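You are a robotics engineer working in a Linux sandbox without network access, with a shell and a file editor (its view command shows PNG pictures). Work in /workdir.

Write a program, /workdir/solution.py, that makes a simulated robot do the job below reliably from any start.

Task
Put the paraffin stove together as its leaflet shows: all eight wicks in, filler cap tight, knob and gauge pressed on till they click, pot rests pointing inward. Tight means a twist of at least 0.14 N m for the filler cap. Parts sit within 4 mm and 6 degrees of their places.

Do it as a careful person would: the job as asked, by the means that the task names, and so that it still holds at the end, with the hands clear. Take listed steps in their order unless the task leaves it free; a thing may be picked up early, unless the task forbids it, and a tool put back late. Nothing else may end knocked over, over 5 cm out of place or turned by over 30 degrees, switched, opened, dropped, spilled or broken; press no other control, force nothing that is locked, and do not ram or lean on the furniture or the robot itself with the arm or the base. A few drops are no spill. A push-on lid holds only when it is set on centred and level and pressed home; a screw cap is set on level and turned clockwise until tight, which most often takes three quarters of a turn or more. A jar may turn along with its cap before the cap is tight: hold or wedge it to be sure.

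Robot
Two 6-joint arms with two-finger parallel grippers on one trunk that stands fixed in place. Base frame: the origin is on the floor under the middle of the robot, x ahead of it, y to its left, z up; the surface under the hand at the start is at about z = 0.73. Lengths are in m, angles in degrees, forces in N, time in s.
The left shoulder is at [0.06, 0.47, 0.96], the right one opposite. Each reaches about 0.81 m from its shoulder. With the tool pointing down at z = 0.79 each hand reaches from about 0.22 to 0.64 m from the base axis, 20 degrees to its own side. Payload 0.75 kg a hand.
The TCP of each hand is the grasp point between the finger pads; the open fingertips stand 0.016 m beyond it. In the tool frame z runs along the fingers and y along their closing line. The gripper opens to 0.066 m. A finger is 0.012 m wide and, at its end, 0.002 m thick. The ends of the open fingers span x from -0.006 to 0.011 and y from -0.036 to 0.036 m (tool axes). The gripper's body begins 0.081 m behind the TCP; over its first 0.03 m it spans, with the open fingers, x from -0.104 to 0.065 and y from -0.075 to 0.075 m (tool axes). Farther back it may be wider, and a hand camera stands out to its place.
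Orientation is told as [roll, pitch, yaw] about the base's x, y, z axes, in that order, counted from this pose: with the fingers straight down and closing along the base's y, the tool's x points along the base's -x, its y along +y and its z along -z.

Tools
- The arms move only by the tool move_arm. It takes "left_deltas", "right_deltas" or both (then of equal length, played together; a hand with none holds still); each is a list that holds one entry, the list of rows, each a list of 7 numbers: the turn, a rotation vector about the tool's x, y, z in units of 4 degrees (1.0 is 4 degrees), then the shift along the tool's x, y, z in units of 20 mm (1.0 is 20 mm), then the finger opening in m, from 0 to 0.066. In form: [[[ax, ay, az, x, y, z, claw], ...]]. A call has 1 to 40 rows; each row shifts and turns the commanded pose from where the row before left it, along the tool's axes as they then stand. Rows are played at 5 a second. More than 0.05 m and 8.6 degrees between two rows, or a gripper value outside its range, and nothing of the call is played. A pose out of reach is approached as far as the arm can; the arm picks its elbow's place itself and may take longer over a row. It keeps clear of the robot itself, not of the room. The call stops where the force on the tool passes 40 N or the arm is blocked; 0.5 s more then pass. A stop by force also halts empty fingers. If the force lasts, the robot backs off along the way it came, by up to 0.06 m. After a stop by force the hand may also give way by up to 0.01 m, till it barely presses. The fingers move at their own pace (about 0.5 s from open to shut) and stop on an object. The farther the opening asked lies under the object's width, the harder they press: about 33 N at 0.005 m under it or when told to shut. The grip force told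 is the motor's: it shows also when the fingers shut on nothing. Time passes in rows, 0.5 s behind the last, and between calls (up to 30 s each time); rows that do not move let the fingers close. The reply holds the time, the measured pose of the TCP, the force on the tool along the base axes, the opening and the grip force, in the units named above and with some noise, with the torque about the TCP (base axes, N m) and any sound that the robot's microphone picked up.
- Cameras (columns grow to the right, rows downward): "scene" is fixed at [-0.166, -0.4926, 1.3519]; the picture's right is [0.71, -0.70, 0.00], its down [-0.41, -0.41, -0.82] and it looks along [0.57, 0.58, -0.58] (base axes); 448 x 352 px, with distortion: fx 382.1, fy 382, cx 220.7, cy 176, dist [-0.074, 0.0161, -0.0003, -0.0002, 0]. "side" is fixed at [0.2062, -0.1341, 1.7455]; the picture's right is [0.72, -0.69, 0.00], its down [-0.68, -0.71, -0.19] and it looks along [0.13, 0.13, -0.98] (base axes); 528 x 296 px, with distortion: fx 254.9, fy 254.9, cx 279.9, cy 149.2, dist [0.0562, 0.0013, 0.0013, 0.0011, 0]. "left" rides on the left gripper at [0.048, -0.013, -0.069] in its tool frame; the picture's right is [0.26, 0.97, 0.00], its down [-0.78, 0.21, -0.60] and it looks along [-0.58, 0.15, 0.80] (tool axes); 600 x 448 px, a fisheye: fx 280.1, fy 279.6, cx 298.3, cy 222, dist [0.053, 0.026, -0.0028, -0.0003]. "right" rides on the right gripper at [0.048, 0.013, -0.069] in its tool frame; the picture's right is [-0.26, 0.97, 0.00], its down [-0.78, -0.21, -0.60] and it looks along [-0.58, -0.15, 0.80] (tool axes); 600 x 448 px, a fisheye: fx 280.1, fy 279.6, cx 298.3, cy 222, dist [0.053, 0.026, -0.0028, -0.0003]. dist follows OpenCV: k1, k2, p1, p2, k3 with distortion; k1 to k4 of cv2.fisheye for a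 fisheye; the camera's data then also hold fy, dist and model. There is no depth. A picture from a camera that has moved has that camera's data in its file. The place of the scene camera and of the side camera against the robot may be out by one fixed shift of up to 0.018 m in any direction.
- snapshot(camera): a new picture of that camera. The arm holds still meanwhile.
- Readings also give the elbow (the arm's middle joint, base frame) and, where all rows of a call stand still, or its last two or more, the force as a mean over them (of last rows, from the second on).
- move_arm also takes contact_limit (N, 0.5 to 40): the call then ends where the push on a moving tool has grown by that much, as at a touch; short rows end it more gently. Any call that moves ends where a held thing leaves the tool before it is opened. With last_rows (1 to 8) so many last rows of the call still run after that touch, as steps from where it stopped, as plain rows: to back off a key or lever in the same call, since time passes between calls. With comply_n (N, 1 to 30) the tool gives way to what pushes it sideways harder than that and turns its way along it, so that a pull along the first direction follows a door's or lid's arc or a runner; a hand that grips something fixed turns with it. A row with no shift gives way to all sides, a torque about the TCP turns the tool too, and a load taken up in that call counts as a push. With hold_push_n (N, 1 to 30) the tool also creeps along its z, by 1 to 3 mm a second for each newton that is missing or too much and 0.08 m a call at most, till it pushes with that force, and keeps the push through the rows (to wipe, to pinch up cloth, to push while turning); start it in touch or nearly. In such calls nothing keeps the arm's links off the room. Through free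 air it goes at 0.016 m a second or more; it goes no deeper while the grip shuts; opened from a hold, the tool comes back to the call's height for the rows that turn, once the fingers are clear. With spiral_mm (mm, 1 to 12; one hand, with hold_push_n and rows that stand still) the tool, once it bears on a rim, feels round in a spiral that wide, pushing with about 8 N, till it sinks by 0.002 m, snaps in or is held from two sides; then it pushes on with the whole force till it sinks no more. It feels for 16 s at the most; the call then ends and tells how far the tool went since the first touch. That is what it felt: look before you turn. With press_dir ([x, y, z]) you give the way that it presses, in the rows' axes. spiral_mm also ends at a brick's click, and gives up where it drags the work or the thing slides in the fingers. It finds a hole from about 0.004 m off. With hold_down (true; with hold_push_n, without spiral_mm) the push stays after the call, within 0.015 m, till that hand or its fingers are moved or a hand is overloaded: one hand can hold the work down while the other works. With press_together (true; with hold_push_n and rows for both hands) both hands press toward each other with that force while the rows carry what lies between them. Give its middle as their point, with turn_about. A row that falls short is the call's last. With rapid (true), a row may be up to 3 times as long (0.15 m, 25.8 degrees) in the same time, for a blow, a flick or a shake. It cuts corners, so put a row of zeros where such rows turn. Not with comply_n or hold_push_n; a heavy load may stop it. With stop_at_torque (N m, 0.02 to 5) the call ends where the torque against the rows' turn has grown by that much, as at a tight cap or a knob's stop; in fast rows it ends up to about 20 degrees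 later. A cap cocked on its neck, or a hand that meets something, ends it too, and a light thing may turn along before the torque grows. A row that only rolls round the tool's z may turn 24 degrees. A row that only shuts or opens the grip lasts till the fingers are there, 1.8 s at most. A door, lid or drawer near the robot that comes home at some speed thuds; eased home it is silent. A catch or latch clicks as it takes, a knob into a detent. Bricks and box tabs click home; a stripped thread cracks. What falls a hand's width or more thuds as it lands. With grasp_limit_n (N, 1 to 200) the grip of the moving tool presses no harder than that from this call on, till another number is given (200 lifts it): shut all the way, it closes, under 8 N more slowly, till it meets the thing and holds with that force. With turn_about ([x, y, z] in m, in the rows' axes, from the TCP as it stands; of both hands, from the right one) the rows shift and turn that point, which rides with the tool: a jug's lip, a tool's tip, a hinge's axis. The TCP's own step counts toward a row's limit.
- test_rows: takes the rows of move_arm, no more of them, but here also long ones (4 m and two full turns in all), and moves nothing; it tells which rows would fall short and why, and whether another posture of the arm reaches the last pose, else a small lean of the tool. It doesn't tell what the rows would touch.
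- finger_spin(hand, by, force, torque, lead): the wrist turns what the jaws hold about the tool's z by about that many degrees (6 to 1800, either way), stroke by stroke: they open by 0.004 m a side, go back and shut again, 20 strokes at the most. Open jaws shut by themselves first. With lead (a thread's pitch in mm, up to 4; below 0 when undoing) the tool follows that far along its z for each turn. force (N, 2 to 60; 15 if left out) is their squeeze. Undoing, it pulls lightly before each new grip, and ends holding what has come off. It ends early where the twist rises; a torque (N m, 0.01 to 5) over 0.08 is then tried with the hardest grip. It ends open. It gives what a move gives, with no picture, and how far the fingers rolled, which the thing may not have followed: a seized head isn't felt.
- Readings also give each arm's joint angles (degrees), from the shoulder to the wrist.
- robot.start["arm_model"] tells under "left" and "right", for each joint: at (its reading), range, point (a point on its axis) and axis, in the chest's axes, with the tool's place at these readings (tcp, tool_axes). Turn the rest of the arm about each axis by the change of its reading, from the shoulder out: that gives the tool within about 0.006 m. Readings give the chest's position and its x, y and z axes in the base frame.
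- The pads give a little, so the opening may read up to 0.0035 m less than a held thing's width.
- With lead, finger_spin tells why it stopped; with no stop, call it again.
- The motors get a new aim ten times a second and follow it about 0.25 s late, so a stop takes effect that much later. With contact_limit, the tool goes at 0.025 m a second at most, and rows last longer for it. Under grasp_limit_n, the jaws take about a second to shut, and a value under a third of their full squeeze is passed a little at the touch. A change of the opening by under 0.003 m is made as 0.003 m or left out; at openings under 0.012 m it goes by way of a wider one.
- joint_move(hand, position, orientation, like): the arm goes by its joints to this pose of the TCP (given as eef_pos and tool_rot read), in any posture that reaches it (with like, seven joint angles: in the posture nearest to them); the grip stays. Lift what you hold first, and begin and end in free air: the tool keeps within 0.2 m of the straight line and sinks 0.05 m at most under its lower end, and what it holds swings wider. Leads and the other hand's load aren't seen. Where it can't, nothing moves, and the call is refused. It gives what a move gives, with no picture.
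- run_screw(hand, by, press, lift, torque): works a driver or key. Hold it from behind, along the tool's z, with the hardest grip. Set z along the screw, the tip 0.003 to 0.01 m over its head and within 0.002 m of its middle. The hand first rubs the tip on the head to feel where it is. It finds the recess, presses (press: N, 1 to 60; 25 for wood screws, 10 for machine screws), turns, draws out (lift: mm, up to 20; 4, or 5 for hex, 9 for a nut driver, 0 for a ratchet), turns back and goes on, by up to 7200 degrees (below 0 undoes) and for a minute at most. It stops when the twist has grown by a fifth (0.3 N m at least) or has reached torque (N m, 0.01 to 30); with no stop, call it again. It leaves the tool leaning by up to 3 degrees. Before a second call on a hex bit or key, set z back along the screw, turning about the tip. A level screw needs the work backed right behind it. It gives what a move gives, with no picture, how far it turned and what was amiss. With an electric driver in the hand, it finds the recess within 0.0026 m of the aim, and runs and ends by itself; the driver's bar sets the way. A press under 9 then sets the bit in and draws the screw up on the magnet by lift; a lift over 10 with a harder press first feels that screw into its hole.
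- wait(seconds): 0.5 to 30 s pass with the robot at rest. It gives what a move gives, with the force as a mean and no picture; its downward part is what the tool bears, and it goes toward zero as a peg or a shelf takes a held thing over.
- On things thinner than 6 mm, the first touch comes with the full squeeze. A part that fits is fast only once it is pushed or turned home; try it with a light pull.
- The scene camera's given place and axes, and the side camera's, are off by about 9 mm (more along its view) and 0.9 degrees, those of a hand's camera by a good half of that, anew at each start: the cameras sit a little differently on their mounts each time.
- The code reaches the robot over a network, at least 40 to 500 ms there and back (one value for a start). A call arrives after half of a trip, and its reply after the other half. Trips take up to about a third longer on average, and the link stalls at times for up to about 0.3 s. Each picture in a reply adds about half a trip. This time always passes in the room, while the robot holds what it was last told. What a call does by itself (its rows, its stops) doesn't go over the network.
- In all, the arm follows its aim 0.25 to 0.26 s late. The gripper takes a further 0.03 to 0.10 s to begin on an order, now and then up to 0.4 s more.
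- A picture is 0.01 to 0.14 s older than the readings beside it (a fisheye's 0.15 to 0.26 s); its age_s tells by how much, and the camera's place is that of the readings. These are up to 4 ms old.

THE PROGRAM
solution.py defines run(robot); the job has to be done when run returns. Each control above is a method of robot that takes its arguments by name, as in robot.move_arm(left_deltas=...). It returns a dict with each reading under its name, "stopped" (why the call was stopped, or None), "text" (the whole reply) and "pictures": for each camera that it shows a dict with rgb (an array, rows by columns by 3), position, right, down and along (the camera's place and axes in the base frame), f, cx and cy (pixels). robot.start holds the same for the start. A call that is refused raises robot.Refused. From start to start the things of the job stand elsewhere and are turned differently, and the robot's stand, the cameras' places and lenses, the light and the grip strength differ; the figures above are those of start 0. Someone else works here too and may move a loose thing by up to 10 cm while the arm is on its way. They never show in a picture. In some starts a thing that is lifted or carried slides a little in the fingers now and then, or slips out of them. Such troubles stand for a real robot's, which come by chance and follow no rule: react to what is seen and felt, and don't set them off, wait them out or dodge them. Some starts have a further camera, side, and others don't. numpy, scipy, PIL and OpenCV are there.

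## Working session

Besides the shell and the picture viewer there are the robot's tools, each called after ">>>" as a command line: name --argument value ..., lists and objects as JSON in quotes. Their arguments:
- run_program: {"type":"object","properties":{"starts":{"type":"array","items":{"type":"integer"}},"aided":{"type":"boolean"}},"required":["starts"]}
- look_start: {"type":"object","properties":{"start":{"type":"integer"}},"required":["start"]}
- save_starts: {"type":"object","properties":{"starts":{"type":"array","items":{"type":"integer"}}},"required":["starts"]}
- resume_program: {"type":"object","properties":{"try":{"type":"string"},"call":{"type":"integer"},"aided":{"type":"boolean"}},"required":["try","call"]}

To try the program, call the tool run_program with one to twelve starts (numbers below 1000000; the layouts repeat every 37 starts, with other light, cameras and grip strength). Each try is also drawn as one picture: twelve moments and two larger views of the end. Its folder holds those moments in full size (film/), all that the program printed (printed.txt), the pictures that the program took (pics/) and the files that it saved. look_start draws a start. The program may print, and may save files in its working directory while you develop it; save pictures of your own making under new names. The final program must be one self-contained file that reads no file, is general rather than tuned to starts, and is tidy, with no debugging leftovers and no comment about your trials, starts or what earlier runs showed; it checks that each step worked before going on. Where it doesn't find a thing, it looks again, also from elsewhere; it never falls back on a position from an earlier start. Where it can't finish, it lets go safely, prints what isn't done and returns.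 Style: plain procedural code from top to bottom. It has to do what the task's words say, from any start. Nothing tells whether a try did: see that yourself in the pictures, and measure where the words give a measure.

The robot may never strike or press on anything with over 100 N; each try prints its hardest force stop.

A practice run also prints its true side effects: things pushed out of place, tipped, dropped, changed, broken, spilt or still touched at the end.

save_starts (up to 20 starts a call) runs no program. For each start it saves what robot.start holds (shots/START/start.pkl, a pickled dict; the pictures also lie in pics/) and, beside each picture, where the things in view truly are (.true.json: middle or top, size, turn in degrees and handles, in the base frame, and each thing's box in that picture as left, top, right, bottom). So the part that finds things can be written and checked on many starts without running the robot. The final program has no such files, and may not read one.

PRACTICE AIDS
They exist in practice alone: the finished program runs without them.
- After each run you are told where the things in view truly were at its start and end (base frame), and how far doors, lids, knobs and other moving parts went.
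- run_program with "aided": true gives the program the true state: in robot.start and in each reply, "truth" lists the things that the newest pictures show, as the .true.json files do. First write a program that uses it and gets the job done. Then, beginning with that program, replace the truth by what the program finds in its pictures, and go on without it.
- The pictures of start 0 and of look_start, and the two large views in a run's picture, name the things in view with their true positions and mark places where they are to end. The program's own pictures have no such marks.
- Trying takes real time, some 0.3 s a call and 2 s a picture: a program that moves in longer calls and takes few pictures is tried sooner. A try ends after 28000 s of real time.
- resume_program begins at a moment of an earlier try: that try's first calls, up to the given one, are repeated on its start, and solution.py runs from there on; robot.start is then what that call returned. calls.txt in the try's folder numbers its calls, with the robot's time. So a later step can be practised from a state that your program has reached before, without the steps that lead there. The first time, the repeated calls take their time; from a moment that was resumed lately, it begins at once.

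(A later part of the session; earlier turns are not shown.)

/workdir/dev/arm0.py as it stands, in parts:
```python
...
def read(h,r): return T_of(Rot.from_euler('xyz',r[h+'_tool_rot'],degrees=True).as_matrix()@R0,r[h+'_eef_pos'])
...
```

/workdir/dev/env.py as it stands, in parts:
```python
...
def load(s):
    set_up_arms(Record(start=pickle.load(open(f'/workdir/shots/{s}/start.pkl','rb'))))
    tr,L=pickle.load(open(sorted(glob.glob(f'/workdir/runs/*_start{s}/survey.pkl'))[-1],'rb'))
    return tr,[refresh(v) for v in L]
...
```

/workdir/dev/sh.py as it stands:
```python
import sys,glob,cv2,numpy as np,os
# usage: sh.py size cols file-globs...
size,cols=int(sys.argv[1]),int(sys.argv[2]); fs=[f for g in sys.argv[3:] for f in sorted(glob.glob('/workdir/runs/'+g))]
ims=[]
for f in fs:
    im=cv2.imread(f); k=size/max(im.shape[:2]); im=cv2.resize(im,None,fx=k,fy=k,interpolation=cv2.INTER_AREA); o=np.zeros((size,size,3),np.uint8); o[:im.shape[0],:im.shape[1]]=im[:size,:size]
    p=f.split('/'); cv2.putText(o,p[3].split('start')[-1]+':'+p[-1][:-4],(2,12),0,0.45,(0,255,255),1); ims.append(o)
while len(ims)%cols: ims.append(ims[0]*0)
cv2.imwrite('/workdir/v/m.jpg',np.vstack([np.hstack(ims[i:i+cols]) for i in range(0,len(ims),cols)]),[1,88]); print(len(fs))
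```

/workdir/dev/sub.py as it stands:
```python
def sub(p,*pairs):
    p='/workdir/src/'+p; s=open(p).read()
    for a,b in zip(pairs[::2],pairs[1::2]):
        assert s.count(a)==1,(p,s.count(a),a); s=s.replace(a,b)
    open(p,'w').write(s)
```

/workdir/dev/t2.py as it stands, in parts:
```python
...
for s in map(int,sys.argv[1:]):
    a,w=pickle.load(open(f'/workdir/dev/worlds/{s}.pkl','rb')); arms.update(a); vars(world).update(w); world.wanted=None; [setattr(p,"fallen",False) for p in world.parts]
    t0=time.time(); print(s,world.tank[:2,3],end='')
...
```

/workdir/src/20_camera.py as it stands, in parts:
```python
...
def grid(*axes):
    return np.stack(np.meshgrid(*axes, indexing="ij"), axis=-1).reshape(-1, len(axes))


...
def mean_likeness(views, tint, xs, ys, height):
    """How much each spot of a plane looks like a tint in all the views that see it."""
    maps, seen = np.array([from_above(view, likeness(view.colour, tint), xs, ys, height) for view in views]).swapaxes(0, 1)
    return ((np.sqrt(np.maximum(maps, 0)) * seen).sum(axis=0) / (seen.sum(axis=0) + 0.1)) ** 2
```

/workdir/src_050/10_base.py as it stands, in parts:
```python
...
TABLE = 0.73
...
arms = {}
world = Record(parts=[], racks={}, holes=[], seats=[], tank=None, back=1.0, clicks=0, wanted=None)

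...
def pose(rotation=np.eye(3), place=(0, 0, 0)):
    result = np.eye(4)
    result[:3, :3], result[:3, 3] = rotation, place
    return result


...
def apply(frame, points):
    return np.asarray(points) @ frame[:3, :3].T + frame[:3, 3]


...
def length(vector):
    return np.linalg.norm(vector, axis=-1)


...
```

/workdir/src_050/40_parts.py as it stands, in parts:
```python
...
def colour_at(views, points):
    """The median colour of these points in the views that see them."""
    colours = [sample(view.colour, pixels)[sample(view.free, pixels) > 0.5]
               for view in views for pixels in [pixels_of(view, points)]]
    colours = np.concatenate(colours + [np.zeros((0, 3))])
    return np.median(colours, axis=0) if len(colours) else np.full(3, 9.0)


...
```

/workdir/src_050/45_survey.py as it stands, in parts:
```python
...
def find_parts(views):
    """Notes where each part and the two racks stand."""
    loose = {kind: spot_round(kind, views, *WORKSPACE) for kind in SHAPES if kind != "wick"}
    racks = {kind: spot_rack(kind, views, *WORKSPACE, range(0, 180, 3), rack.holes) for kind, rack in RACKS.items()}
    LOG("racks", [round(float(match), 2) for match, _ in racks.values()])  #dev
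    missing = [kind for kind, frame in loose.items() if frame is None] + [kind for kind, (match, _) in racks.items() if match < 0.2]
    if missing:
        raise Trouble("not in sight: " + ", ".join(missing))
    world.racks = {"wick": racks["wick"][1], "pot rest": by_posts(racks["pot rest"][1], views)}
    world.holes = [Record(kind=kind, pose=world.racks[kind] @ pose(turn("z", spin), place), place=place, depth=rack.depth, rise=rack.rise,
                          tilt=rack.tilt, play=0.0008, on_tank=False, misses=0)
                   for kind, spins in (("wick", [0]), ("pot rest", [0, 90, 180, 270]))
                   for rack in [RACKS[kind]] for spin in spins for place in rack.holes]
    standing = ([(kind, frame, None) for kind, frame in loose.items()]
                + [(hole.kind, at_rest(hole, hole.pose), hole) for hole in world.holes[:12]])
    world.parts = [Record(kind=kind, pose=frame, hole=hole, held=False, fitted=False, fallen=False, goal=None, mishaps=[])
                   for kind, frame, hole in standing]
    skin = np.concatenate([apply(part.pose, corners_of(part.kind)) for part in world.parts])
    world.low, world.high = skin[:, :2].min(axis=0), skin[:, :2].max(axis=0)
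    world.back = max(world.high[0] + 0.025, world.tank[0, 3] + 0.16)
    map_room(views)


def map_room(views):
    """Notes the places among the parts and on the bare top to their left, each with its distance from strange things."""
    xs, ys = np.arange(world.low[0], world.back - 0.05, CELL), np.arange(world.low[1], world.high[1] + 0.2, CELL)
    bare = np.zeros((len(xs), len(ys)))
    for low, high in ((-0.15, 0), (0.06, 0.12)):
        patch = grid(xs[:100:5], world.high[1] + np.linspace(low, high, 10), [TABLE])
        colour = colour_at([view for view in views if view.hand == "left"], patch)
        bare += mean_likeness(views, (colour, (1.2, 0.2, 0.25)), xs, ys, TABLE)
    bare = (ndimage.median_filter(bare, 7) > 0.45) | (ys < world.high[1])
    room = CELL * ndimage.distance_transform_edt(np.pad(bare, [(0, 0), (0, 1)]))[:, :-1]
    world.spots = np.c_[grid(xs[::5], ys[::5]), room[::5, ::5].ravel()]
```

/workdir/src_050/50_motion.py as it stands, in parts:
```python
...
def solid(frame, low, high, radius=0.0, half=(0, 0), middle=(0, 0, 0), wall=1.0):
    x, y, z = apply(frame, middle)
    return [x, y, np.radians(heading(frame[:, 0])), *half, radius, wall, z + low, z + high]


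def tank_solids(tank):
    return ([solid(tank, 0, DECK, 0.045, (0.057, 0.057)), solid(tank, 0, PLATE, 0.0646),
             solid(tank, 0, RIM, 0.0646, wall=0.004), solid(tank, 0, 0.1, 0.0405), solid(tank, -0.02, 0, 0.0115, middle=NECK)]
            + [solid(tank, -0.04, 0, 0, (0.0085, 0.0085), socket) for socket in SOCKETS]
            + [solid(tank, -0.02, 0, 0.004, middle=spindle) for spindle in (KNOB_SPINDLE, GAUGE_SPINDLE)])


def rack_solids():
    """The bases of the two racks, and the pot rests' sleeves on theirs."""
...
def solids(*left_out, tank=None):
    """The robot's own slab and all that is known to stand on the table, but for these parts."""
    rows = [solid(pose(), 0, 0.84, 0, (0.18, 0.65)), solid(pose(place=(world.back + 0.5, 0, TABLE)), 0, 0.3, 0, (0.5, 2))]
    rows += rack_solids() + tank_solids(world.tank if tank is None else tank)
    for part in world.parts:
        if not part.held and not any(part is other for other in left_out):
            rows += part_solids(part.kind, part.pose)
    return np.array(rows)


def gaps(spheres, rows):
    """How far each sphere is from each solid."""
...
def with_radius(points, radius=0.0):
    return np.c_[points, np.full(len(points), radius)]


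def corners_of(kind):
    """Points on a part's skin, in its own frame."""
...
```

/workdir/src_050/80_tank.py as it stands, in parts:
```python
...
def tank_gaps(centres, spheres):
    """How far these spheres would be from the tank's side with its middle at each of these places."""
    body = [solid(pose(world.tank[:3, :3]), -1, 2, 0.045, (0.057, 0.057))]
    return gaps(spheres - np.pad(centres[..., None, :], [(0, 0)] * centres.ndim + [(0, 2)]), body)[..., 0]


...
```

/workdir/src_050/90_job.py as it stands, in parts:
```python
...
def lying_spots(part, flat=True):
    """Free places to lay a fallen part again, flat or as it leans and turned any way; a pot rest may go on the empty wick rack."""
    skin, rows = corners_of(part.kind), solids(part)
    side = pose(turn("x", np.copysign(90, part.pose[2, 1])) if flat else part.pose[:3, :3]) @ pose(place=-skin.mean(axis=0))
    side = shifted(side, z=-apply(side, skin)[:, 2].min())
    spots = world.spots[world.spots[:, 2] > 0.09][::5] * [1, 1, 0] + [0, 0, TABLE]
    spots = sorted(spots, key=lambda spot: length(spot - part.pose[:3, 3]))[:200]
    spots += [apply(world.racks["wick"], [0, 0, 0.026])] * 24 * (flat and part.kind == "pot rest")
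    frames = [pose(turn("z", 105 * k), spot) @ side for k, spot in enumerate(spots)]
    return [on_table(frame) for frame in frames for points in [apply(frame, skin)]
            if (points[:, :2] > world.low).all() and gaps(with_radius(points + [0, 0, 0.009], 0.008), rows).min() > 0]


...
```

View /workdir/v/m.jpg

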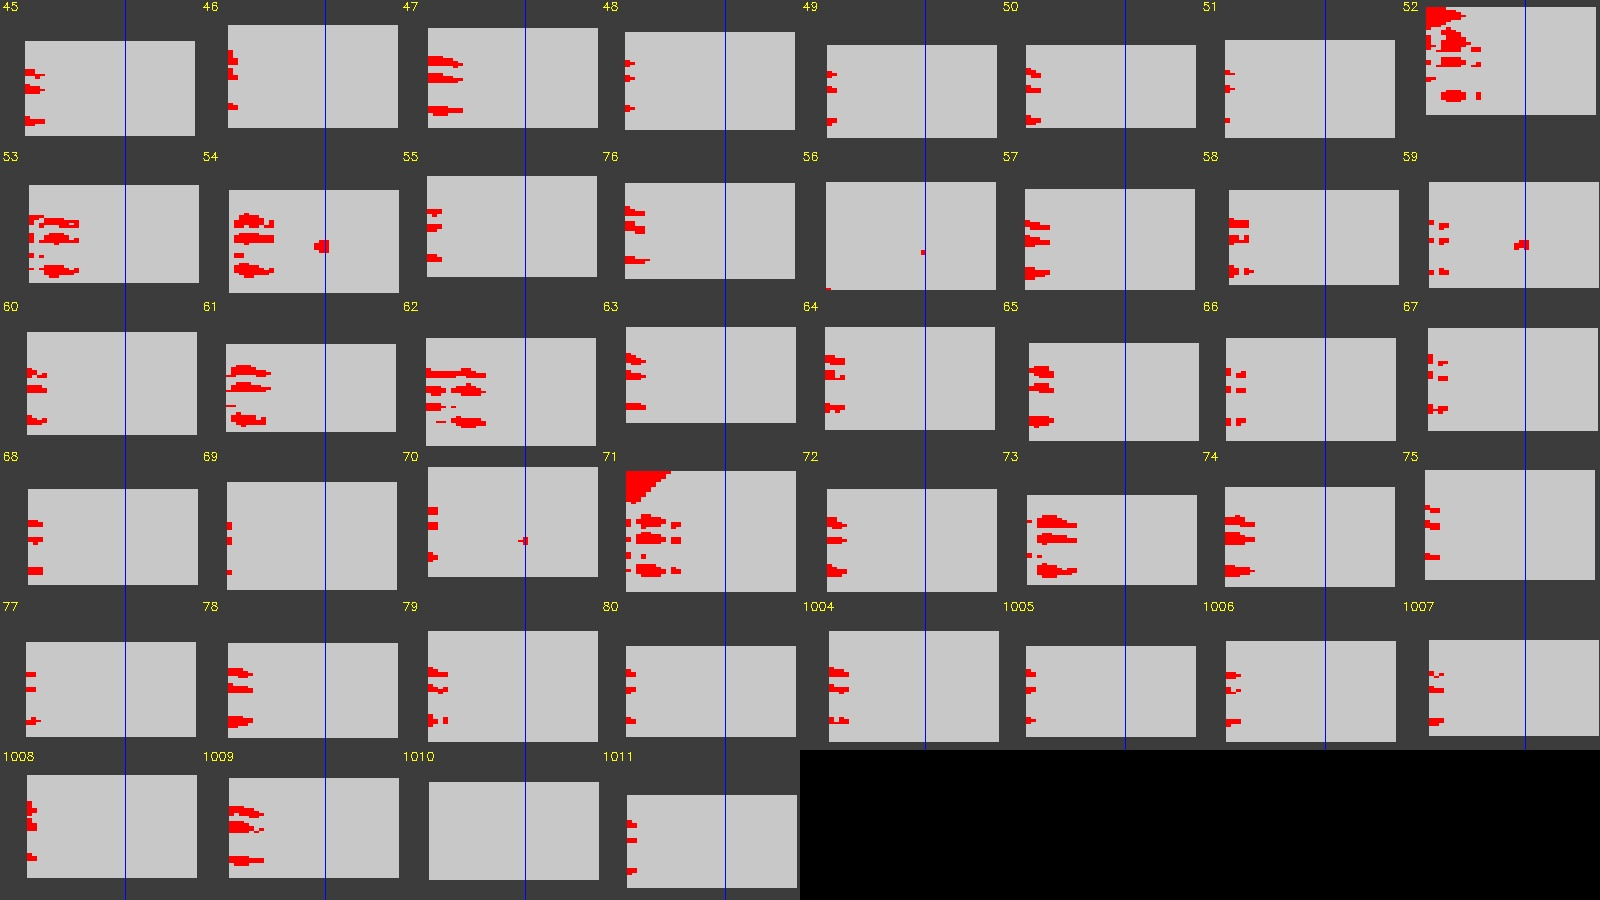

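```bash
cd /workdir && for s in 1009 1007 1011 1006; do echo "== $s"; grep "DROP pot\|left the tool\|again: pot rest \[\| hop pot\|TROUBLE" runs/051_start$s/log.txt | awk '$1>430' | sed 's/np.float64//g' | cut -c1-150 | head -48; done
```

```text
== 1009
 441 hop pot rest right cost 9.3 [0.002 0.    0.134] lean 20 from [ 0.525 -0.235] to [0.313 0.032] goal [0.39  0.123]
 454 DROP pot rest 3
 456 TROUBLE the right arm was stopped: dropped
 488 again: pot rest [ 0.542 -0.138  0.734] [-0.987  0.161  0.011] False
 494 again: pot rest [ 0.542 -0.138  0.734] [-0.987  0.161  0.008] False
 496 hop pot rest right cost 9.5 [0.    0.    0.113] lean 52 from [ 0.567 -0.231] to [0.48  0.045] goal [0.48  0.045]
 548 hop pot rest right cost 11.4 [0.002 0.    0.134] lean 40 from [ 0.608 -0.227] to [0.313 0.033] goal [0.39  0.123]
 602 hop pot rest left cost 4.1 [0.002 0.    0.134] lean 0 from [0.312 0.031] to [0.39  0.122] goal [0.39  0.122]
 655 hop pot rest right cost 14.7 [0.    0.    0.113] lean 52 from [ 0.649 -0.224] to [ 0.403 -0.045] goal [0.313 0.032]
 668 DROP pot rest 3
 670 TROUBLE the right arm was stopped: dropped
 704 again: pot rest [ 0.612 -0.145  0.735] [ 0.976  0.216 -0.017] False
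 704 again: pot rest [ 0.612 -0.145  0.735] [ 0.976  0.216 -0.016] False
 706 TROUBLE no hand gets at the fallen pot rest
 754 again: pot rest [ 0.611 -0.145  0.736] [ 0.976  0.217 -0.015] False
 754 again: pot rest [ 0.611 -0.145  0.736] [ 0.976  0.217 -0.015] False
 756 TROUBLE no hand gets at the fallen pot rest
 804 again: pot rest [ 0.611 -0.146  0.735] [ 0.976  0.218 -0.006] False
 804 again: pot rest [ 0.611 -0.146  0.735] [ 0.976  0.218 -0.007] False
 806 TROUBLE no hand gets at the fallen pot rest
 856 again: pot rest [ 0.612 -0.145  0.735] [ 0.976  0.217 -0.009] False
 856 again: pot rest [ 0.612 -0.145  0.735] [ 0.976  0.217 -0.009] False
 858 TROUBLE no hand gets at the fallen pot rest
 892 again: pot rest [ 0.612 -0.146  0.734] [ 0.976  0.216 -0.008] False
 892 again: pot rest [ 0.612 -0.146  0.734] [ 0.976  0.216 -0.008] False
 894 TROUBLE no hand gets at the fallen pot rest
 942 again: pot rest [ 0.611 -0.145  0.736] [ 0.976  0.216 -0.016] False
 942 again: pot rest [ 0.611 -0.145  0.736] [ 0.976  0.216 -0.016] False
 944 TROUBLE no hand gets at the fallen pot rest
 992 again: pot rest [ 0.612 -0.146  0.735] [ 0.976  0.219 -0.009] False
 992 again: pot rest [ 0.612 -0.146  0.735] [ 0.976  0.219 -0.009] False
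 994 TROUBLE no hand gets at the fallen pot rest
== 1007
 466 hop pot rest right cost 10.1 [0.002 0.    0.134] lean 10 from [ 0.491 -0.256] to [ 0.396 -0.031] goal [0.487 0.045]
 479 DROP pot rest 4
 481 TROUBLE the right arm was stopped: dropped
 513 again: pot rest [ 0.444 -0.177  0.735] [ 0.882  0.471 -0.009] False
 519 again: pot rest [ 0.443 -0.177  0.735] [ 0.883  0.47  -0.008] False
 521 hop pot rest right cost 11.7 [0.002 0.    0.134] lean 40 from [ 0.532 -0.243] to [0.319 0.06 ] goal [0.411 0.137]
 588 hop pot rest left cost 4.1 [0.002 0.    0.134] lean 0 from [0.321 0.06 ] to [0.411 0.136] goal [0.411 0.136]
 641 hop pot rest right cost 10.9 [0.002 0.    0.134] lean 20 from [ 0.571 -0.231] to [ 0.396 -0.031] goal [0.487 0.045]
 694 hop pot rest left cost 5.4 [0.002 0.    0.134] lean 30 from [ 0.396 -0.032] to [0.487 0.044] goal [0.487 0.044]
 707 DROP pot rest 4
 709 TROUBLE the left arm was stopped: dropped
 741 again: pot rest [ 0.214 -0.062  0.881] [-0.174 -0.192 -0.966] False
 749 hop pot rest right cost 18.4 [0.    0.    0.113] lean 68 from [ 0.61  -0.222] to [0.488 0.047] goal [0.32  0.061]
 802 hop pot rest left cost 6.7 [0.002 0.    0.134] lean 20 from [0.487 0.045] to [0.32  0.062] goal [0.32  0.062]
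 869 hop pot rest right cost 0.6 [-0.003  0.     0.04 ] lean 165 from [ 0.214 -0.062] to [ 0.414 -0.179] goal [ 0.414 -0.179]
 876 TROUBLE the pot rest is not where it was
 908 again: pot rest [0.459 0.084 0.804] [-0.759 -0.617  0.207] False
 915 again: pot rest [ 0.444 -0.177  0.734] [0.881 0.473 0.003] False
 917 hop pot rest right cost 9.4 [0.    0.003 0.113] lean 105 from [ 0.444 -0.177] to [0.488 0.047] goal [0.488 0.047]
 924 TROUBLE the pot rest is not where it was
 974 again: pot rest [ 0.445 -0.177  0.736] [ 0.881  0.473 -0.027] False
 980 again: pot rest [ 0.445 -0.177  0.736] [ 0.88   0.473 -0.035] False
 982 hop pot rest right cost 12.8 [0.    0.003 0.113] lean 105 from [ 0.445 -0.177] to [0.488 0.047] goal [0.488 0.047]
 988 TROUBLE the pot rest is not where it was
1038 again: pot rest [ 0.444 -0.177  0.733] [ 0.883  0.47  -0.003] False
1044 again: pot rest [ 0.444 -0.177  0.732] [0.88  0.474 0.004] False
1046 hop pot rest right cost 15.8 [0.    0.003 0.113] lean 105 from [ 0.444 -0.177] to [0.486 0.047] goal [0.486 0.047]
1052 TROUBLE the pot rest is not where it was
1102 again: pot rest [ 0.445 -0.177  0.733] [ 0.881  0.473 -0.   ] False
1108 again: pot rest [ 0.446 -0.177  0.739] [ 0.877  0.475 -0.07 ] False
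1110 hop pot rest right cost 17.3 [0.    0.003 0.075] lean 90 from [ 0.446 -0.177] to [ 0.492 -0.256] goal [0.488 0.047]
1116 TROUBLE the pot rest is not where it was
1150 again: pot rest [ 0.212 -0.061  0.881] [-0.203 -0.189 -0.961] False
1156 again: pot rest [ 0.222 -0.226  0.689] [ 0.042 -0.11   0.993] False
1158 hop pot rest right cost 11.6 [0.002 0.    0.134] lean 10 from [ 0.222 -0.226] to [ 0.397 -0.03 ] goal [0.488 0.047]
1164 TROUBLE the pot rest is not where it was
1212 again: pot rest [ 0.22  -0.002  0.697] [ 0.072 -0.227  0.971] False
1214 hop pot rest right cost 12.5 [0.002 0.    0.134] lean 0 from [ 0.22  -0.002] to [ 0.531 -0.243] goal [0.488 0.047]
1220 TROUBLE the pot rest is not where it was
1270 hop pot rest right cost 12.9 [0.002 0.    0.134] lean 10 from [ 0.22  -0.002] to [ 0.531 -0.243] goal [0.486 0.047]
1276 TROUBLE the pot rest is not where it was
== 1011
 436 hop pot rest right cost 10.7 [0.002 0.    0.134] lean 20 from [ 0.493 -0.095] to [0.365 0.027] goal [0.351 0.194]
 449 DROP pot rest 3
 451 TROUBLE the right arm was stopped: dropped
 483 again: pot rest [ 0.452 -0.015  0.733] [ 0.745  0.667 -0.004] False
 489 again: pot rest [ 0.452 -0.015  0.735] [ 0.746  0.666 -0.014] False
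 491 hop pot rest right cost 11.1 [0.002 0.    0.134] lean 30 from [ 0.534 -0.103] to [0.365 0.028] goal [0.351 0.195]
 541 hop pot rest left cost 5.6 [0.002 0.    0.134] lean 0 from [0.365 0.027] to [0.351 0.196] goal [0.351 0.196]
 600 hop pot rest right cost 8.7 [0.    0.    0.113] lean 60 from [ 0.575 -0.108] to [0.442 0.118] goal [0.442 0.118]
 651 hop pot rest right cost 13.1 [0.    0.    0.113] lean 52 from [ 0.617 -0.116] to [0.363 0.028] goal [0.274 0.106]
 663 DROP pot rest 2
 665 TROUBLE the right arm was stopped: dropped
 699 again: pot rest [ 0.45  -0.015  0.735] [ 0.749  0.662 -0.017] False
 705 again: pot rest [ 0.198 -0.09   0.697] [0.15  0.185 0.971] False
 707 hop pot rest left cost 4.7 [0.002 0.    0.134] lean 0 from [ 0.198 -0.09 ] to [0.274 0.104] goal [0.274 0.104]
 714 TROUBLE the pot rest is not where it was
 766 hop pot rest left cost 5.0 [0.002 0.    0.134] lean 0 from [ 0.198 -0.09 ] to [0.274 0.104] goal [0.274 0.104]
 773 TROUBLE the pot rest is not where it was
 825 hop pot rest left cost 5.1 [0.002 0.    0.134] lean 10 from [ 0.198 -0.09 ] to [0.274 0.104] goal [0.274 0.104]
 832 TROUBLE the pot rest is not where it was
 884 hop pot rest left cost 5.4 [0.002 0.    0.134] lean 10 from [ 0.198 -0.09 ] to [0.274 0.104] goal [0.274 0.104]
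 891 TROUBLE the pot rest is not where it was
 927 hop pot rest left cost 5.5 [0.002 0.    0.134] lean 10 from [ 0.198 -0.09 ] to [0.274 0.104] goal [0.274 0.104]
 934 TROUBLE the pot rest is not where it was
 986 hop pot rest left cost 5.8 [0.002 0.    0.134] lean 20 from [ 0.198 -0.09 ] to [0.274 0.104] goal [0.274 0.104]
 993 TROUBLE the pot rest is not where it was
1045 hop pot rest left cost 5.8 [0.002 0.    0.134] lean 10 from [ 0.198 -0.09 ] to [0.274 0.104] goal [0.274 0.104]
1052 TROUBLE the pot rest is not where it was
== 1006
 507 TROUBLE the inner sleeve is not where it was
 600 TROUBLE the left arm was stopped: dropped
 680 TROUBLE the left arm was stopped: dropped
 788 hop pot rest right cost 10.1 [0.002 0.    0.134] lean 10 from [ 0.504 -0.234] to [ 0.39  -0.056] goal [0.475 0.026]
 801    !!  STOP stopped in row 7 (right hand): the held thing left the tool; the commanded pose is now the measured one
 802 TROUBLE the right arm was stopped: stopped in row 7 (right hand): the held thing left the tool; the commanded pose is now the measured one
 836 again: pot rest [ 0.502 -0.235  0.744] [0.001 0.054 0.999] True
 838 hop pot rest right cost 10.6 [0.002 0.    0.134] lean 0 from [ 0.502 -0.235] to [ 0.39  -0.056] goal [0.475 0.027]
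 850 DROP pot rest 4
 852 TROUBLE the right arm was stopped: dropped
 900 again: pot rest [ 0.405 -0.19   0.735] [ 0.778  0.628 -0.01 ] False
 906 again: pot rest [ 0.406 -0.191  0.733] [ 0.777  0.63  -0.002] False
 908 hop pot rest right cost 10.2 [0.002 0.    0.134] lean 10 from [ 0.543 -0.236] to [ 0.391 -0.056] goal [0.476 0.027]
 957 hop pot rest left cost 5.7 [0.002 0.    0.134] lean 30 from [ 0.392 -0.057] to [0.475 0.027] goal [0.475 0.027]
1026 hop pot rest right cost 9.7 [0.002 0.    0.134] lean 30 from [ 0.587 -0.234] to [0.307 0.028] goal [0.391 0.112]
1080 hop pot rest left cost 4.0 [0.002 0.    0.134] lean 0 from [0.309 0.03 ] to [0.391 0.112] goal [0.391 0.112]
1093    !!  STOP stopped in row 8 (left hand): the held thing left the tool; the commanded pose is now the measured one
1094 TROUBLE the left arm was stopped: stopped in row 8 (left hand): the held thing left the tool; the commanded pose is now the measured one
1126 again: pot rest [ 0.407 -0.192  0.729] [0.758 0.651 0.044] False
1132 again: pot rest [ 0.406 -0.191  0.73 ] [0.774 0.633 0.008] False
1134 hop pot rest right cost 15.9 [0.    0.    0.113] lean 52 from [ 0.629 -0.235] to [ 0.587 -0.234] goal [0.391 0.112]
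1146 DROP pot rest 4
1148 TROUBLE the right arm was stopped: dropped
1198 again: pot rest [ 0.406 -0.19   0.735] [ 0.778  0.628 -0.024] False
1204 again: pot rest [ 0.406 -0.19   0.734] [0.743 0.662 0.096] False
1206 hop pot rest right cost 14.5 [0.    0.003 0.113] lean 90 from [ 0.406 -0.19 ] to [ 0.545 -0.234] goal [0.391 0.112]
1258 hop pot rest right cost 7.6 [0.002 0.    0.134] lean 40 from [ 0.544 -0.236] to [0.391 0.112] goal [0.391 0.112]
1363 hop pot rest left cost 4.0 [0.002 0.    0.134] lean 0 from [0.396 0.112] to [0.39  0.113] goal [0.39  0.113]
1418 hop pot rest right cost 13.7 [0.    0.003 0.113] lean 90 from [ 0.406 -0.191] to [ 0.386 -0.056] goal [0.306 0.032]
1425 TROUBLE the pot rest is not where it was
1457 again: pot rest [0.31  0.031 0.786] [ 0.017 -0.006  1.   ] True
1459 hop pot rest left cost 4.1 [0.002 0.    0.134] lean 0 from [0.31  0.031] to [0.307 0.028] goal [0.307 0.028]
1512 hop pot rest right cost 8.7 [0.    0.003 0.113] lean 90 from [ 0.406 -0.191] to [ 0.389 -0.056] goal [ 0.389 -0.056]
1519 TROUBLE the pot rest is not where it was
1551 again: pot rest [0.199 0.044 0.697] [ 0.153 -0.099  0.983] False
1553 hop pot rest right cost 7.4 [0.002 0.    0.134] lean 20 from [0.199 0.044] to [ 0.391 -0.056] goal [ 0.391 -0.056]
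1559 TROUBLE the pot rest is not where it was
1611 hop pot rest right cost 10.4 [0.002 0.    0.134] lean 20 from [0.199 0.044] to [ 0.391 -0.056] goal [ 0.391 -0.056]
1617 TROUBLE the pot rest is not where it was
1669 hop pot rest right cost 11.3 [0.002 0.    0.134] lean 30 from [0.199 0.044] to [ 0.502 -0.235] goal [ 0.391 -0.056]
1675 TROUBLE the pot rest is not where it was
1725 again: pot rest [0.228 0.052 0.606] [ 0.047 -0.384  0.922] False
1732 again: pot rest [0.228 0.052 0.602] [ 0.049 -0.344  0.938] False
1734 TROUBLE no hand gets at the fallen pot rest
1766 again: pot rest [0.229 0.07  0.598] [ 0.045 -0.344  0.938] False
1773 again: pot rest [0.228 0.067 0.595] [ 0.047 -0.285  0.957] False
1775 TROUBLE no hand can take the pot rest to its place
1825 again: pot rest [0.182 0.026 0.883] [ 0.003 -0.093 -0.996] False
```

```bash
cd /workdir && python3 - <<'E'
import glob,re,os,collections
n=collections.Counter(); runs=0
for run in sorted(glob.glob('runs/04[1-58]_*')+glob.glob('runs/05[01]_*')):
    L=open(run+'/log.txt').read().splitlines(); kind=None; runs+=1; ev=[]
    for i,l in enumerate(L):
        m=re.match(r'\s*\d+ hop (.*?) (left|right)',l)
        if m: kind=m[1]; n[kind]+=1; start=i
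        if '!!' in l and 'left the tool' in l:
            prev=[x for x in L[start:i] if 'lifted' in x or 'load' in x or 'step' in x]
            ev.append((kind,l.split()[0],prev[-1].split()[1] if prev else 'lift'))
    if ev: print(os.path.basename(run),ev)
print(runs,n)
E
```

```text
041_start13 [('inner sleeve', '584', 'lift'), ('heat shield', '667', 'lift'), ('pot rest', '1776', 'step')]
041_start35 [('pot rest', '1038', 'lifted,')]
042_start25 [('pot rest', '182', 'lift')]
043_start101 [('heat shield', '155', 'lifted,')]
043_start104 [('pot rest', '167', 'lift')]
043_start25 [('heat shield', '157', 'lifted,')]
045_start45 [('pot rest', '765', 'lift')]
045_start48 [('flame spreader', '737', 'lifted,'), ('flame spreader', '784', 'lifted,')]
045_start52 [('inner sleeve', '609', 'lift'), ('pot rest', '1081', 'lift')]
048_start57 [('inner sleeve', '610', 'lifted,')]
048_start66 [('outer sleeve', '701', 'lift')]
051_start1006 [('pot rest', '801', 'lift'), ('pot rest', '1093', 'lift')]
051_start1008 [('outer sleeve', '178', 'lifted,')]
92 Counter({'pot rest': 477, 'wick': 445, 'knob': 133, 'inner sleeve': 130, 'flame spreader': 129, 'cap': 127, 'gauge': 114, 'heat shield': 107, 'outer sleeve': 97})
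```

```bash
cd /workdir && awk '$1>=908 && $1<=990' runs/051_start1007/log.txt | grep -v "wick\|anchor" | sed 's/np.float64//g' | cut -c1-170 | head -50; python3 dev/sh.py 420 3 '051_start1007/show/0915_part.jpg' '051_start1007/show/092[2-4]*' '051_start1007/show/098[0-8]*' '051_start1007/show/105[0-2]*'  '051_start1006/show/142[0-5]*'
```

```text
 908    tank 0.44/580 [-1.1 -0.2  0.5 -0.2]
 908 again: tank 0.41 [ 0.    -0.986  0.401]
 908    tank 0.44/575 [-1.1  0.8  0.1 -0.2]
 908    part cap 0.89/160 [ 0.     0.    -0.    -0.612 -0.769  0.522] 
 908 again: cap [0.386 0.315 0.731] [ 0. -0.  1.] [(0.89)]
 908    part gauge 0.91/163 [ 0.     0.     0.    -0.224 -0.174  0.592] 
 908 again: gauge [0.315 0.366 0.731] [ 0. -0.  1.] [(0.91)]
 908    part knob 0.88/128 [-0.     0.    -0.     0.571 -0.909 -0.125] 
 908 again: knob [0.28  0.138 0.73 ] [0. 0. 1.] [(0.88)]
 908    part flame spreader 0.94/183 [ 0.     0.    -0.    -0.234  0.059 -0.916] truth-est [0.6 3.6 0.9] tilt 0
 908 again: flame spreader [0.345 0.202 0.729] [ 0. -0.  1.] [(0.94)]
 908    part pot rest 0.26/93 [-0.3  0.8 -2.7 -0.4 -1.2 -0.6] truth-est [150.5  78.4  48.5] tilt 23
 908    part pot rest 0.21/133 [ 0.3  0.3 -0.2 -8.1 -6.  -0. ] truth-est [-109.1   83.   -83.9] tilt 90
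 908    part pot rest 0.20/115 [ -2.    0.7   1.2   0.7 -17.   -0.2] truth-est [-74.2  83.6 -83. ] tilt 90
 908    part pot rest 0.23/133 [ 0.9 -0.8  3.  -3.9  9.9 -0.1] truth-est [-13.9 108.4 -84.1] tilt 90
 908    part pot rest 0.23/104 [ 3.4  0.8 16.3 -1.5  3.  -0. ] truth-est [ 22.  115.2 -83.4] tilt 90
 908    part pot rest 0.25/107 [-1.9 -0.1 -8.9 -0.  -0.6  0.1] truth-est [-83.7 108.7 -83.7] tilt 90
 908    part pot rest 0.18/96 [-0.5 -1.7 -3.6  4.7 -0.3  0.1] truth-est [-42.2 121.8 -84.2] tilt 90
 908    part pot rest 0.31/158 [ -4.6   3.6  -2.6 -10.  -10.1  -0.2] truth-est [ -8.6 126.6 -81.9] tilt 90
 908    part pot rest 0.36/140 [-2.   1.6 -1.1  4.1  3.3  0.1] truth-est [ 38.1 152.6 -82.6] tilt 90
 908    part pot rest 0.23/117 [-0.6  3.5  0.4 -2.5 -1.7  0.1] truth-est [-116.5  129.   -82.1] tilt 90
 908    part pot rest 0.19/115 [ 1.5  0.6  4.8 -0.6 -1.3  0.1] truth-est [-76.2 139.3 -83.4] tilt 90
 908    part pot rest 0.20/118 [ 0.1 -0.9 -0.4 -4.4 14.2 -0. ] truth-est [-49.4 140.5 -84.2] tilt 90
 908    part pot rest 0.24/127 [ 2.4 -5.4  3.  15.6  5.7  0. ] truth-est [ -4.8 169.4 -84.9] tilt 90
 908    part pot rest 0.26/161 [-0.416  0.054 -0.985 -0.221 -0.43  -0.203] truth-est [-133.2   94.6  -83.4] tilt 90
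 908    part pot rest 0.25/155 [  0.2   7.8   6.7 -11.1   0.2  -0.2] truth-est [-91.5 103.5 -79.8] tilt 90
 908    part pot rest 0.23/117 [  0.8   0.1  -1.8 -11.6   1.1  -0.2] truth-est [-43.7 121.5 -84. ] tilt 90
 908    part pot rest 0.27/160 [ 0.3  3.2 -3.  -6.   0.7  0.2] truth-est [-13.8 131.  -82.6] tilt 90
 908    seat pot rest 0.23/135 [ 1.3 -8.2 -9.2 17.7  3.2 -0.2] truth-est [-32.9  18.2  -8.8] tilt 23
 908    seat pot rest 0.18/68 [ 1.2 -7.   6.7 11.  -1.1 -0.5] truth-est [-52.8  66.2  -1.4] tilt 1
 908    part pot rest 0.26/93 [-0.3  0.8 -2.7 -0.4 -1.2 -0.6] truth-est [150.5  78.4  48.5] tilt 23
 908    part pot rest 0.22/129 [-0.4 -0.8 -5.2 -0.1  0.1  7.5] truth-est [184.8 193.2 -59.2] tilt 90
 908    part pot rest 0.28/160 [-1.2 -6.6  1.3  9.5  2.8 -5.6] truth-est [197.8 208.5 -75.3] tilt 90
 908    part pot rest 0.55/224 [  4.8 -14.2   1.1  38.6  11.8  -4.8] truth-est [-36.5 -11.4  54.6] tilt 23
 908    part pot rest 0.23/140 [ 0.3  0.  -0.4 -1.  -1.3 -1.2] truth-est [194.  215.3 -38.8] tilt 90
 908    part pot rest 0.26/112 [ 1.6  0.6 11.7 -0.6 -1.4 10.8] truth-est [214.8 197.1 -57.7] tilt 90
 908 again: pot rest [0.459 0.084 0.804] [-0.759 -0.617  0.207] False
 909    route 2 legs 13 tried cost 0.50
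 915    part pot rest 0.65/205 [ 7.4 -0.1  0.2  2.1 18.4  1.5] truth-est [-41.7  -4.   53. ] tilt 23
 915    part pot rest 0.21/133 [ 0.3  0.3 -0.2 -8.1 -6.  -0. ] truth-est [-109.1   83.   -83.9] tilt 90
 915    part pot rest 0.20/115 [ -2.    0.7   1.2   0.7 -17.   -0.2] truth-est [-74.2  83.6 -83. ] tilt 90
 915    part pot rest 0.23/133 [ 0.9 -0.8  3.  -3.9  9.9 -0.1] truth-est [-13.9 108.4 -84.1] tilt 90
 915    part pot rest 0.23/104 [ 3.4  0.8 16.3 -1.5  3.  -0. ] truth-est [ 22.  115.2 -83.4] tilt 90
 915    part pot rest 0.23/128 [-1.9 -1.  -8.6  1.  -0.7  0.1] truth-est [-83.9 108.8 -84.1] tilt 90
 915    part pot rest 0.18/96 [-0.5 -1.7 -3.6  4.7 -0.3  0.1] truth-est [-42.2 121.8 -84.2] tilt 90
 915    part pot rest 0.31/158 [ -4.6   3.6  -2.6 -10.  -10.1  -0.2] truth-est [ -8.6 126.6 -81.9] tilt 90
 915    part pot rest 0.26/134 [-2.1 -1.4 -1.5  9.2  3.3  0.1] truth-est [ 39.3 153.  -83.8] tilt 90
 915    part pot rest 0.25/155 [-0.6  1.2  1.2 12.7 -0.2 -0.2] truth-est [-121.9  140.1  -82.1] tilt 90
 915    part pot rest 0.19/115 [ 1.5  0.6  4.8 -0.6 -1.3  0.1] truth-est [-76.2 139.3 -83.4] tilt 90
 915    part pot rest 0.20/118 [ 0.1 -0.9 -0.4 -4.4 14.2 -0. ] truth-est [-49.4 140.5 -84.2] tilt 90
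1
```

View /workdir/v/m.jpg

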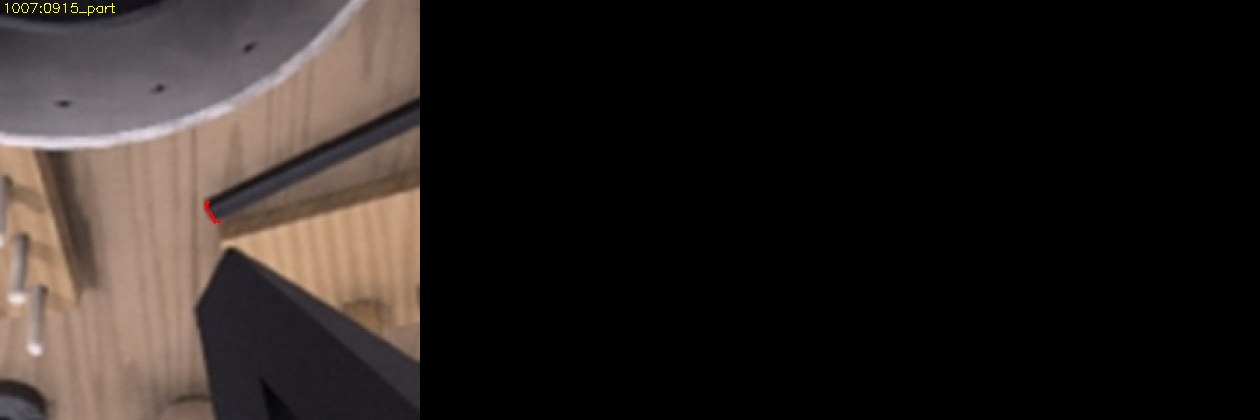

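```bash
cd /workdir && grep -n "world.back\|world.spots\|world.low\|world.high" src/*.py | cut -c1-170
```

```text
src/45_survey.py:123:    world.low, world.high = skin[:, :2].min(axis=0), skin[:, :2].max(axis=0)
src/45_survey.py:124:    world.back = max(world.high[0] + 0.025, world.tank[0, 3] + 0.16)
src/45_survey.py:130:    xs, ys = np.arange(world.low[0], world.back - 0.05, CELL), np.arange(world.low[1], world.high[1] + 0.2, CELL)
src/45_survey.py:133:        patch = grid(xs[:100:5], world.high[1] + np.linspace(low, high, 10), [TABLE])
src/45_survey.py:136:    bare = (ndimage.median_filter(bare, 7) > 0.45) | (ys < world.high[1])
src/45_survey.py:138:    world.spots = np.c_[grid(xs[::5], ys[::5]), room[::5, ::5].ravel()]
src/50_motion.py:55:    rows = [solid(pose(), 0, 0.84, 0, (0.18, 0.65)), solid(pose(place=(world.back + 0.5, 0, TABLE)), 0, 0.3, 0, (0.5, 2))]
src/80_tank.py:46:    costs[(corners[:, 2, 0] < min(world.low[0] + 0.09, start[0])) | (corners[:, :, 1].max(axis=1) > world.high[1] - 0.1)] = np.inf
src/80_tank.py:64:    spots = world.spots[(world.spots[:, :2] > world.low + radius).all(axis=1) & (world.spots[:, 0] < world.back - radius - 0.05)]
src/90_job.py:95:    spots = world.spots[world.spots[:, 2] > 0.09][::5] * [1, 1, 0] + [0, 0, TABLE]
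src/90_job.py:100:            if (points[:, :2] > world.low).all() and gaps(with_radius(points + [0, 0, 0.009], 0.008), rows).min() > 0]
```

```bash
cd /workdir && python3 - <<'E'
import sys; sys.path.insert(0,'dev')
from sub import sub
s=open('src/45_survey.py').read()
a=s.index('    skin = np.concatenate([apply(part.pose, corners_of(part.kind)) for part in world.parts])')
s=s[:a]+'''    map_room(views)


def map_room(views):
    """Notes how far the parts spread, and fences off the leaflet behind them and other people's things at both sides."""
    skin = np.concatenate([apply(part.pose, corners_of(part.kind)) for part in world.parts])
    world.low, world.high = skin[:, :2].min(axis=0), skin[:, :2].max(axis=0)
    world.back = max(world.high[0] + 0.025, world.tank[0, 3] + 0.16)
    xs, ys, bare = np.arange(world.low[0], world.back - 0.05, CELL), world.high[1] + np.arange(0.04, 0.2, CELL), 0
    for low, high in ((-0.15, 0), (0.06, 0.12)):
        patch = grid(xs[:100:5], world.high[1] + np.linspace(low, high, 10), [TABLE])
        colour = colour_at([view for view in views if view.hand == "left"], patch)
        bare = bare + mean_likeness(views, (colour, (1.2, 0.2, 0.25)), xs, ys, TABLE)
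    left, right = ys[(ndimage.median_filter(bare, 7) < 0.45).any(axis=0)].min(initial=ys[-1]), world.low[1] - 0.05
    world.spots = grid(xs[::5], np.arange(world.low[1], left, 0.01), [TABLE])
    world.fences = [solid(pose(place=(x, y, TABLE)), 0, height, 0, (1, 1))
                    for x, y, height in ((world.back + 1, 0, 0.3), (0, left + 1, 0.065), (0, right - 1, 0.08), (0, right - 1.12, 0.16))]
'''
open('src/45_survey.py','w').write(s)
sub('10_base.py','seats=[], tank=None, back=1.0, clicks=0','seats=[], fences=[], tank=None, clicks=0')
sub('50_motion.py','''    """The robot's own slab and all that is known to stand on the table, but for these parts."""
    rows = [solid(pose(), 0, 0.84, 0, (0.18, 0.65)), solid(pose(place=(world.back + 0.5, 0, TABLE)), 0, 0.3, 0, (0.5, 2))]
    rows += rack_solids() + tank_solids(world.tank if tank is None else tank)
''','''    """The robot's own slab and all that stands on the table, but for these parts and a side fence that they have strayed to."""
    feet = np.array([[*part.pose[:3, 3], 0.03] for part in left_out]).reshape(-1, 4)
    rows = [fence for k, fence in enumerate(world.fences) if k == 0 or gaps(feet, [fence]).min(initial=1) > 0]
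    rows += [solid(pose(), 0, 0.84, 0, (0.18, 0.65))] + rack_solids() + tank_solids(world.tank if tank is None else tank)
''')
sub('80_tank.py','''    spots = world.spots[(world.spots[:, :2] > world.low + radius).all(axis=1) & (world.spots[:, 0] < world.back - radius - 0.05)]
    room, spots = spots[:, 2] - radius, spots[:, [0, 1, 2, 2]] * [1, 1, 0, 0] + [0, 0, TABLE + 0.01, radius]
    rows = solids(part)
    rows[:, 6:8] = 1.0, TABLE
    room = np.min([room, gaps(spots, rows).min(axis=1), tank_gaps(tank_places, spots).min(axis=0) - 0.01], axis=0)
''','''    spots = world.spots[(world.spots[:, :2] > world.low + radius).all(axis=1) & (world.spots[:, 0] < world.back - radius - 0.05)]
    spots, rows = with_radius(spots + [0, 0, 0.01], radius), np.concatenate([solids(part), world.fences])
    rows[:, 6:8] = 2.0, TABLE
    room = np.minimum(gaps(spots, rows).min(axis=1), tank_gaps(tank_places, spots).min(axis=0) - 0.01)
''')
sub('90_job.py','''    spots = world.spots[world.spots[:, 2] > 0.09][::5] * [1, 1, 0] + [0, 0, TABLE]
    spots = sorted(spots, key=lambda spot: length(spot - part.pose[:3, 3]))[:200]
''','''    spots = sorted(world.spots[::5], key=lambda spot: length(spot - part.pose[:3, 3]))[:200]
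''','''    skin, rows = corners_of(part.kind), solids(part)
''','''    skin, rows = corners_of(part.kind), np.concatenate([solids(part), world.fences])
''')
E
grep -n "wall=1.0\|1.0)" src/50_motion.py
```

```text
16:def solid(frame, low, high, radius=0.0, half=(0, 0), middle=(0, 0, 0), wall=1.0):
50:    return [solid(frame, 0, shape.height, shape.radius, wall=0.0025 if shape.hollow else 1.0)]
```

```bash
cd /workdir && python3 - <<'E'
import sys; sys.path.insert(0,'dev')
from sub import sub
sub('80_tank.py','rows[:, 6:8] = 2.0, TABLE','rows[:, 6:8] = 1.0, TABLE')
E
cat >> dev/env.py <<'E'
def upgrade():
    """old pickled worlds: fences from their spots"""
    S=world.spots
    if S[:,2].max()<0.7:
        m=(S[:,2]==0)&(S[:,1]>world.high[1]+0.04); left=S[m,1].min(initial=world.high[1]+0.198); right=world.low[1]-0.05
        world.spots=grid(np.unique(S[:,0]),np.arange(world.low[1],left,0.01),[TABLE])
        world.fences=[solid(pose(place=(x,y,TABLE)),0,h,0,(1,1)) for x,y,h in ((world.back+1,0,0.3),(0,left+1,0.065),(0,right-1,0.08),(0,right-1.12,0.16))]
E
sed -i 's/world.wanted=None; \[/upgrade(); world.wanted=None; [/' dev/t2.py
python3 - <<'E'
import glob,pickle,os
exec(open('/workdir/dev/env.py').read())
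for run in sorted(glob.glob('/workdir/runs/04[58]_*')+glob.glob('/workdir/runs/050_*')):
    s=int(run.split('start')[-1]); n,a,w=pickle.load(open(glob.glob(run+'/ck/*surveyed*')[0],'rb')); pickle.dump((a,w),open('/workdir/dev/worlds/%d.pkl'%s,'wb'))
E
ls dev/worlds | tr '\n' ' '; (timeout 560 python3 dev/t2.py $(seq 45 62) > /tmp/a.txt 2>&1 & timeout 560 python3 dev/t2.py $(seq 63 80) > /tmp/b.txt 2>&1; wait); cat /tmp/a.txt /tmp/b.txt | sed 's/wi:[lr][0-9]*\/[0-9]* //g' | cut -c1-260
```

```text
0.pkl 1.pkl 10.pkl 11.pkl 12.pkl 13.pkl 14.pkl 15.pkl 16.pkl 17.pkl 18.pkl 19.pkl 2.pkl 20.pkl 21.pkl 22.pkl 23.pkl 3.pkl 4.pkl 45.pkl 46.pkl 47.pkl 48.pkl 49.pkl 5.pkl 50.pkl 51.pkl 52.pkl 53.pkl 54.pkl 55.pkl 56.pkl 57.pkl 58.pkl 59.pkl 6.pkl 60.pkl 61.pkl 62.pkl 63.pkl 64.pkl 65.pkl 66.pkl 67.pkl 68.pkl 69.pkl 7.pkl 70.pkl 71.pkl 72.pkl 73.pkl 74.pkl 75.pkl 76.pkl 77.pkl 78.pkl 79.pkl 8.pkl 80.pkl 9.pkl 45 [0.53 0.02]Traceback (most recent call last):
  File "/workdir/dev/t2.py", line 22, in <module>
    try: assemble()
         ~~~~~~~~^^
  File "/workdir/src/90_job.py", line 328, in assemble
    persist(bring_tank)
    ~~~~~~~^^^^^^^^^^^^
  File "/workdir/src/90_job.py", line 297, in persist
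    if step(*arguments):
       ~~~~^^^^^^^^^^^^
  File "/workdir/src/80_tank.py", line 146, in bring_tank
    park(max(hindering, key=lambda part: radius_of(part.kind)), places)
    ~~~~^^^^^^^^^^^^^^^^^^^^^^^^^^^^^^^^^^^^^^^^^^^^^^^^^^^^^^^^^^^^^^^
  File "/workdir/src/80_tank.py", line 82, in park
    spots, room = free_spots(part, tank_places)
                  ~~~~~~~~~~^^^^^^^^^^^^^^^^^^^
  File "/workdir/src/80_tank.py", line 65, in free_spots
    spots, rows = with_radius(spots + [0, 0, 0.01], radius), np.concatenate([solids(part), world.fences])
                                                             ~~~~~~~~~~~~~~^^^^^^^^^^^^^^^^^^^^^^^^^^^^^^
ValueError: all the input arrays must have same number of dimensions, but the array at index 0 has 2 dimension(s) and the array at index 1 has 1 dimension(s)
63 [0.56 0.04]Traceback (most recent call last):
  File "/workdir/dev/t2.py", line 22, in <module>
    try: assemble()
         ~~~~~~~~^^
  File "/workdir/src/90_job.py", line 328, in assemble
    persist(bring_tank)
    ~~~~~~~^^^^^^^^^^^^
  File "/workdir/src/90_job.py", line 297, in persist
    if step(*arguments):
       ~~~~^^^^^^^^^^^^
  File "/workdir/src/80_tank.py", line 146, in bring_tank
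    park(max(hindering, key=lambda part: radius_of(part.kind)), places)
    ~~~~^^^^^^^^^^^^^^^^^^^^^^^^^^^^^^^^^^^^^^^^^^^^^^^^^^^^^^^^^^^^^^^
  File "/workdir/src/80_tank.py", line 82, in park
    spots, room = free_spots(part, tank_places)
                  ~~~~~~~~~~^^^^^^^^^^^^^^^^^^^
  File "/workdir/src/80_tank.py", line 65, in free_spots
    spots, rows = with_radius(spots + [0, 0, 0.01], radius), np.concatenate([solids(part), world.fences])
                                                             ~~~~~~~~~~~~~~^^^^^^^^^^^^^^^^^^^^^^^^^^^^^^
ValueError: all the input arrays must have same number of dimensions, but the array at index 0 has 2 dimension(s) and the array at index 1 has 1 dimension(s)
```

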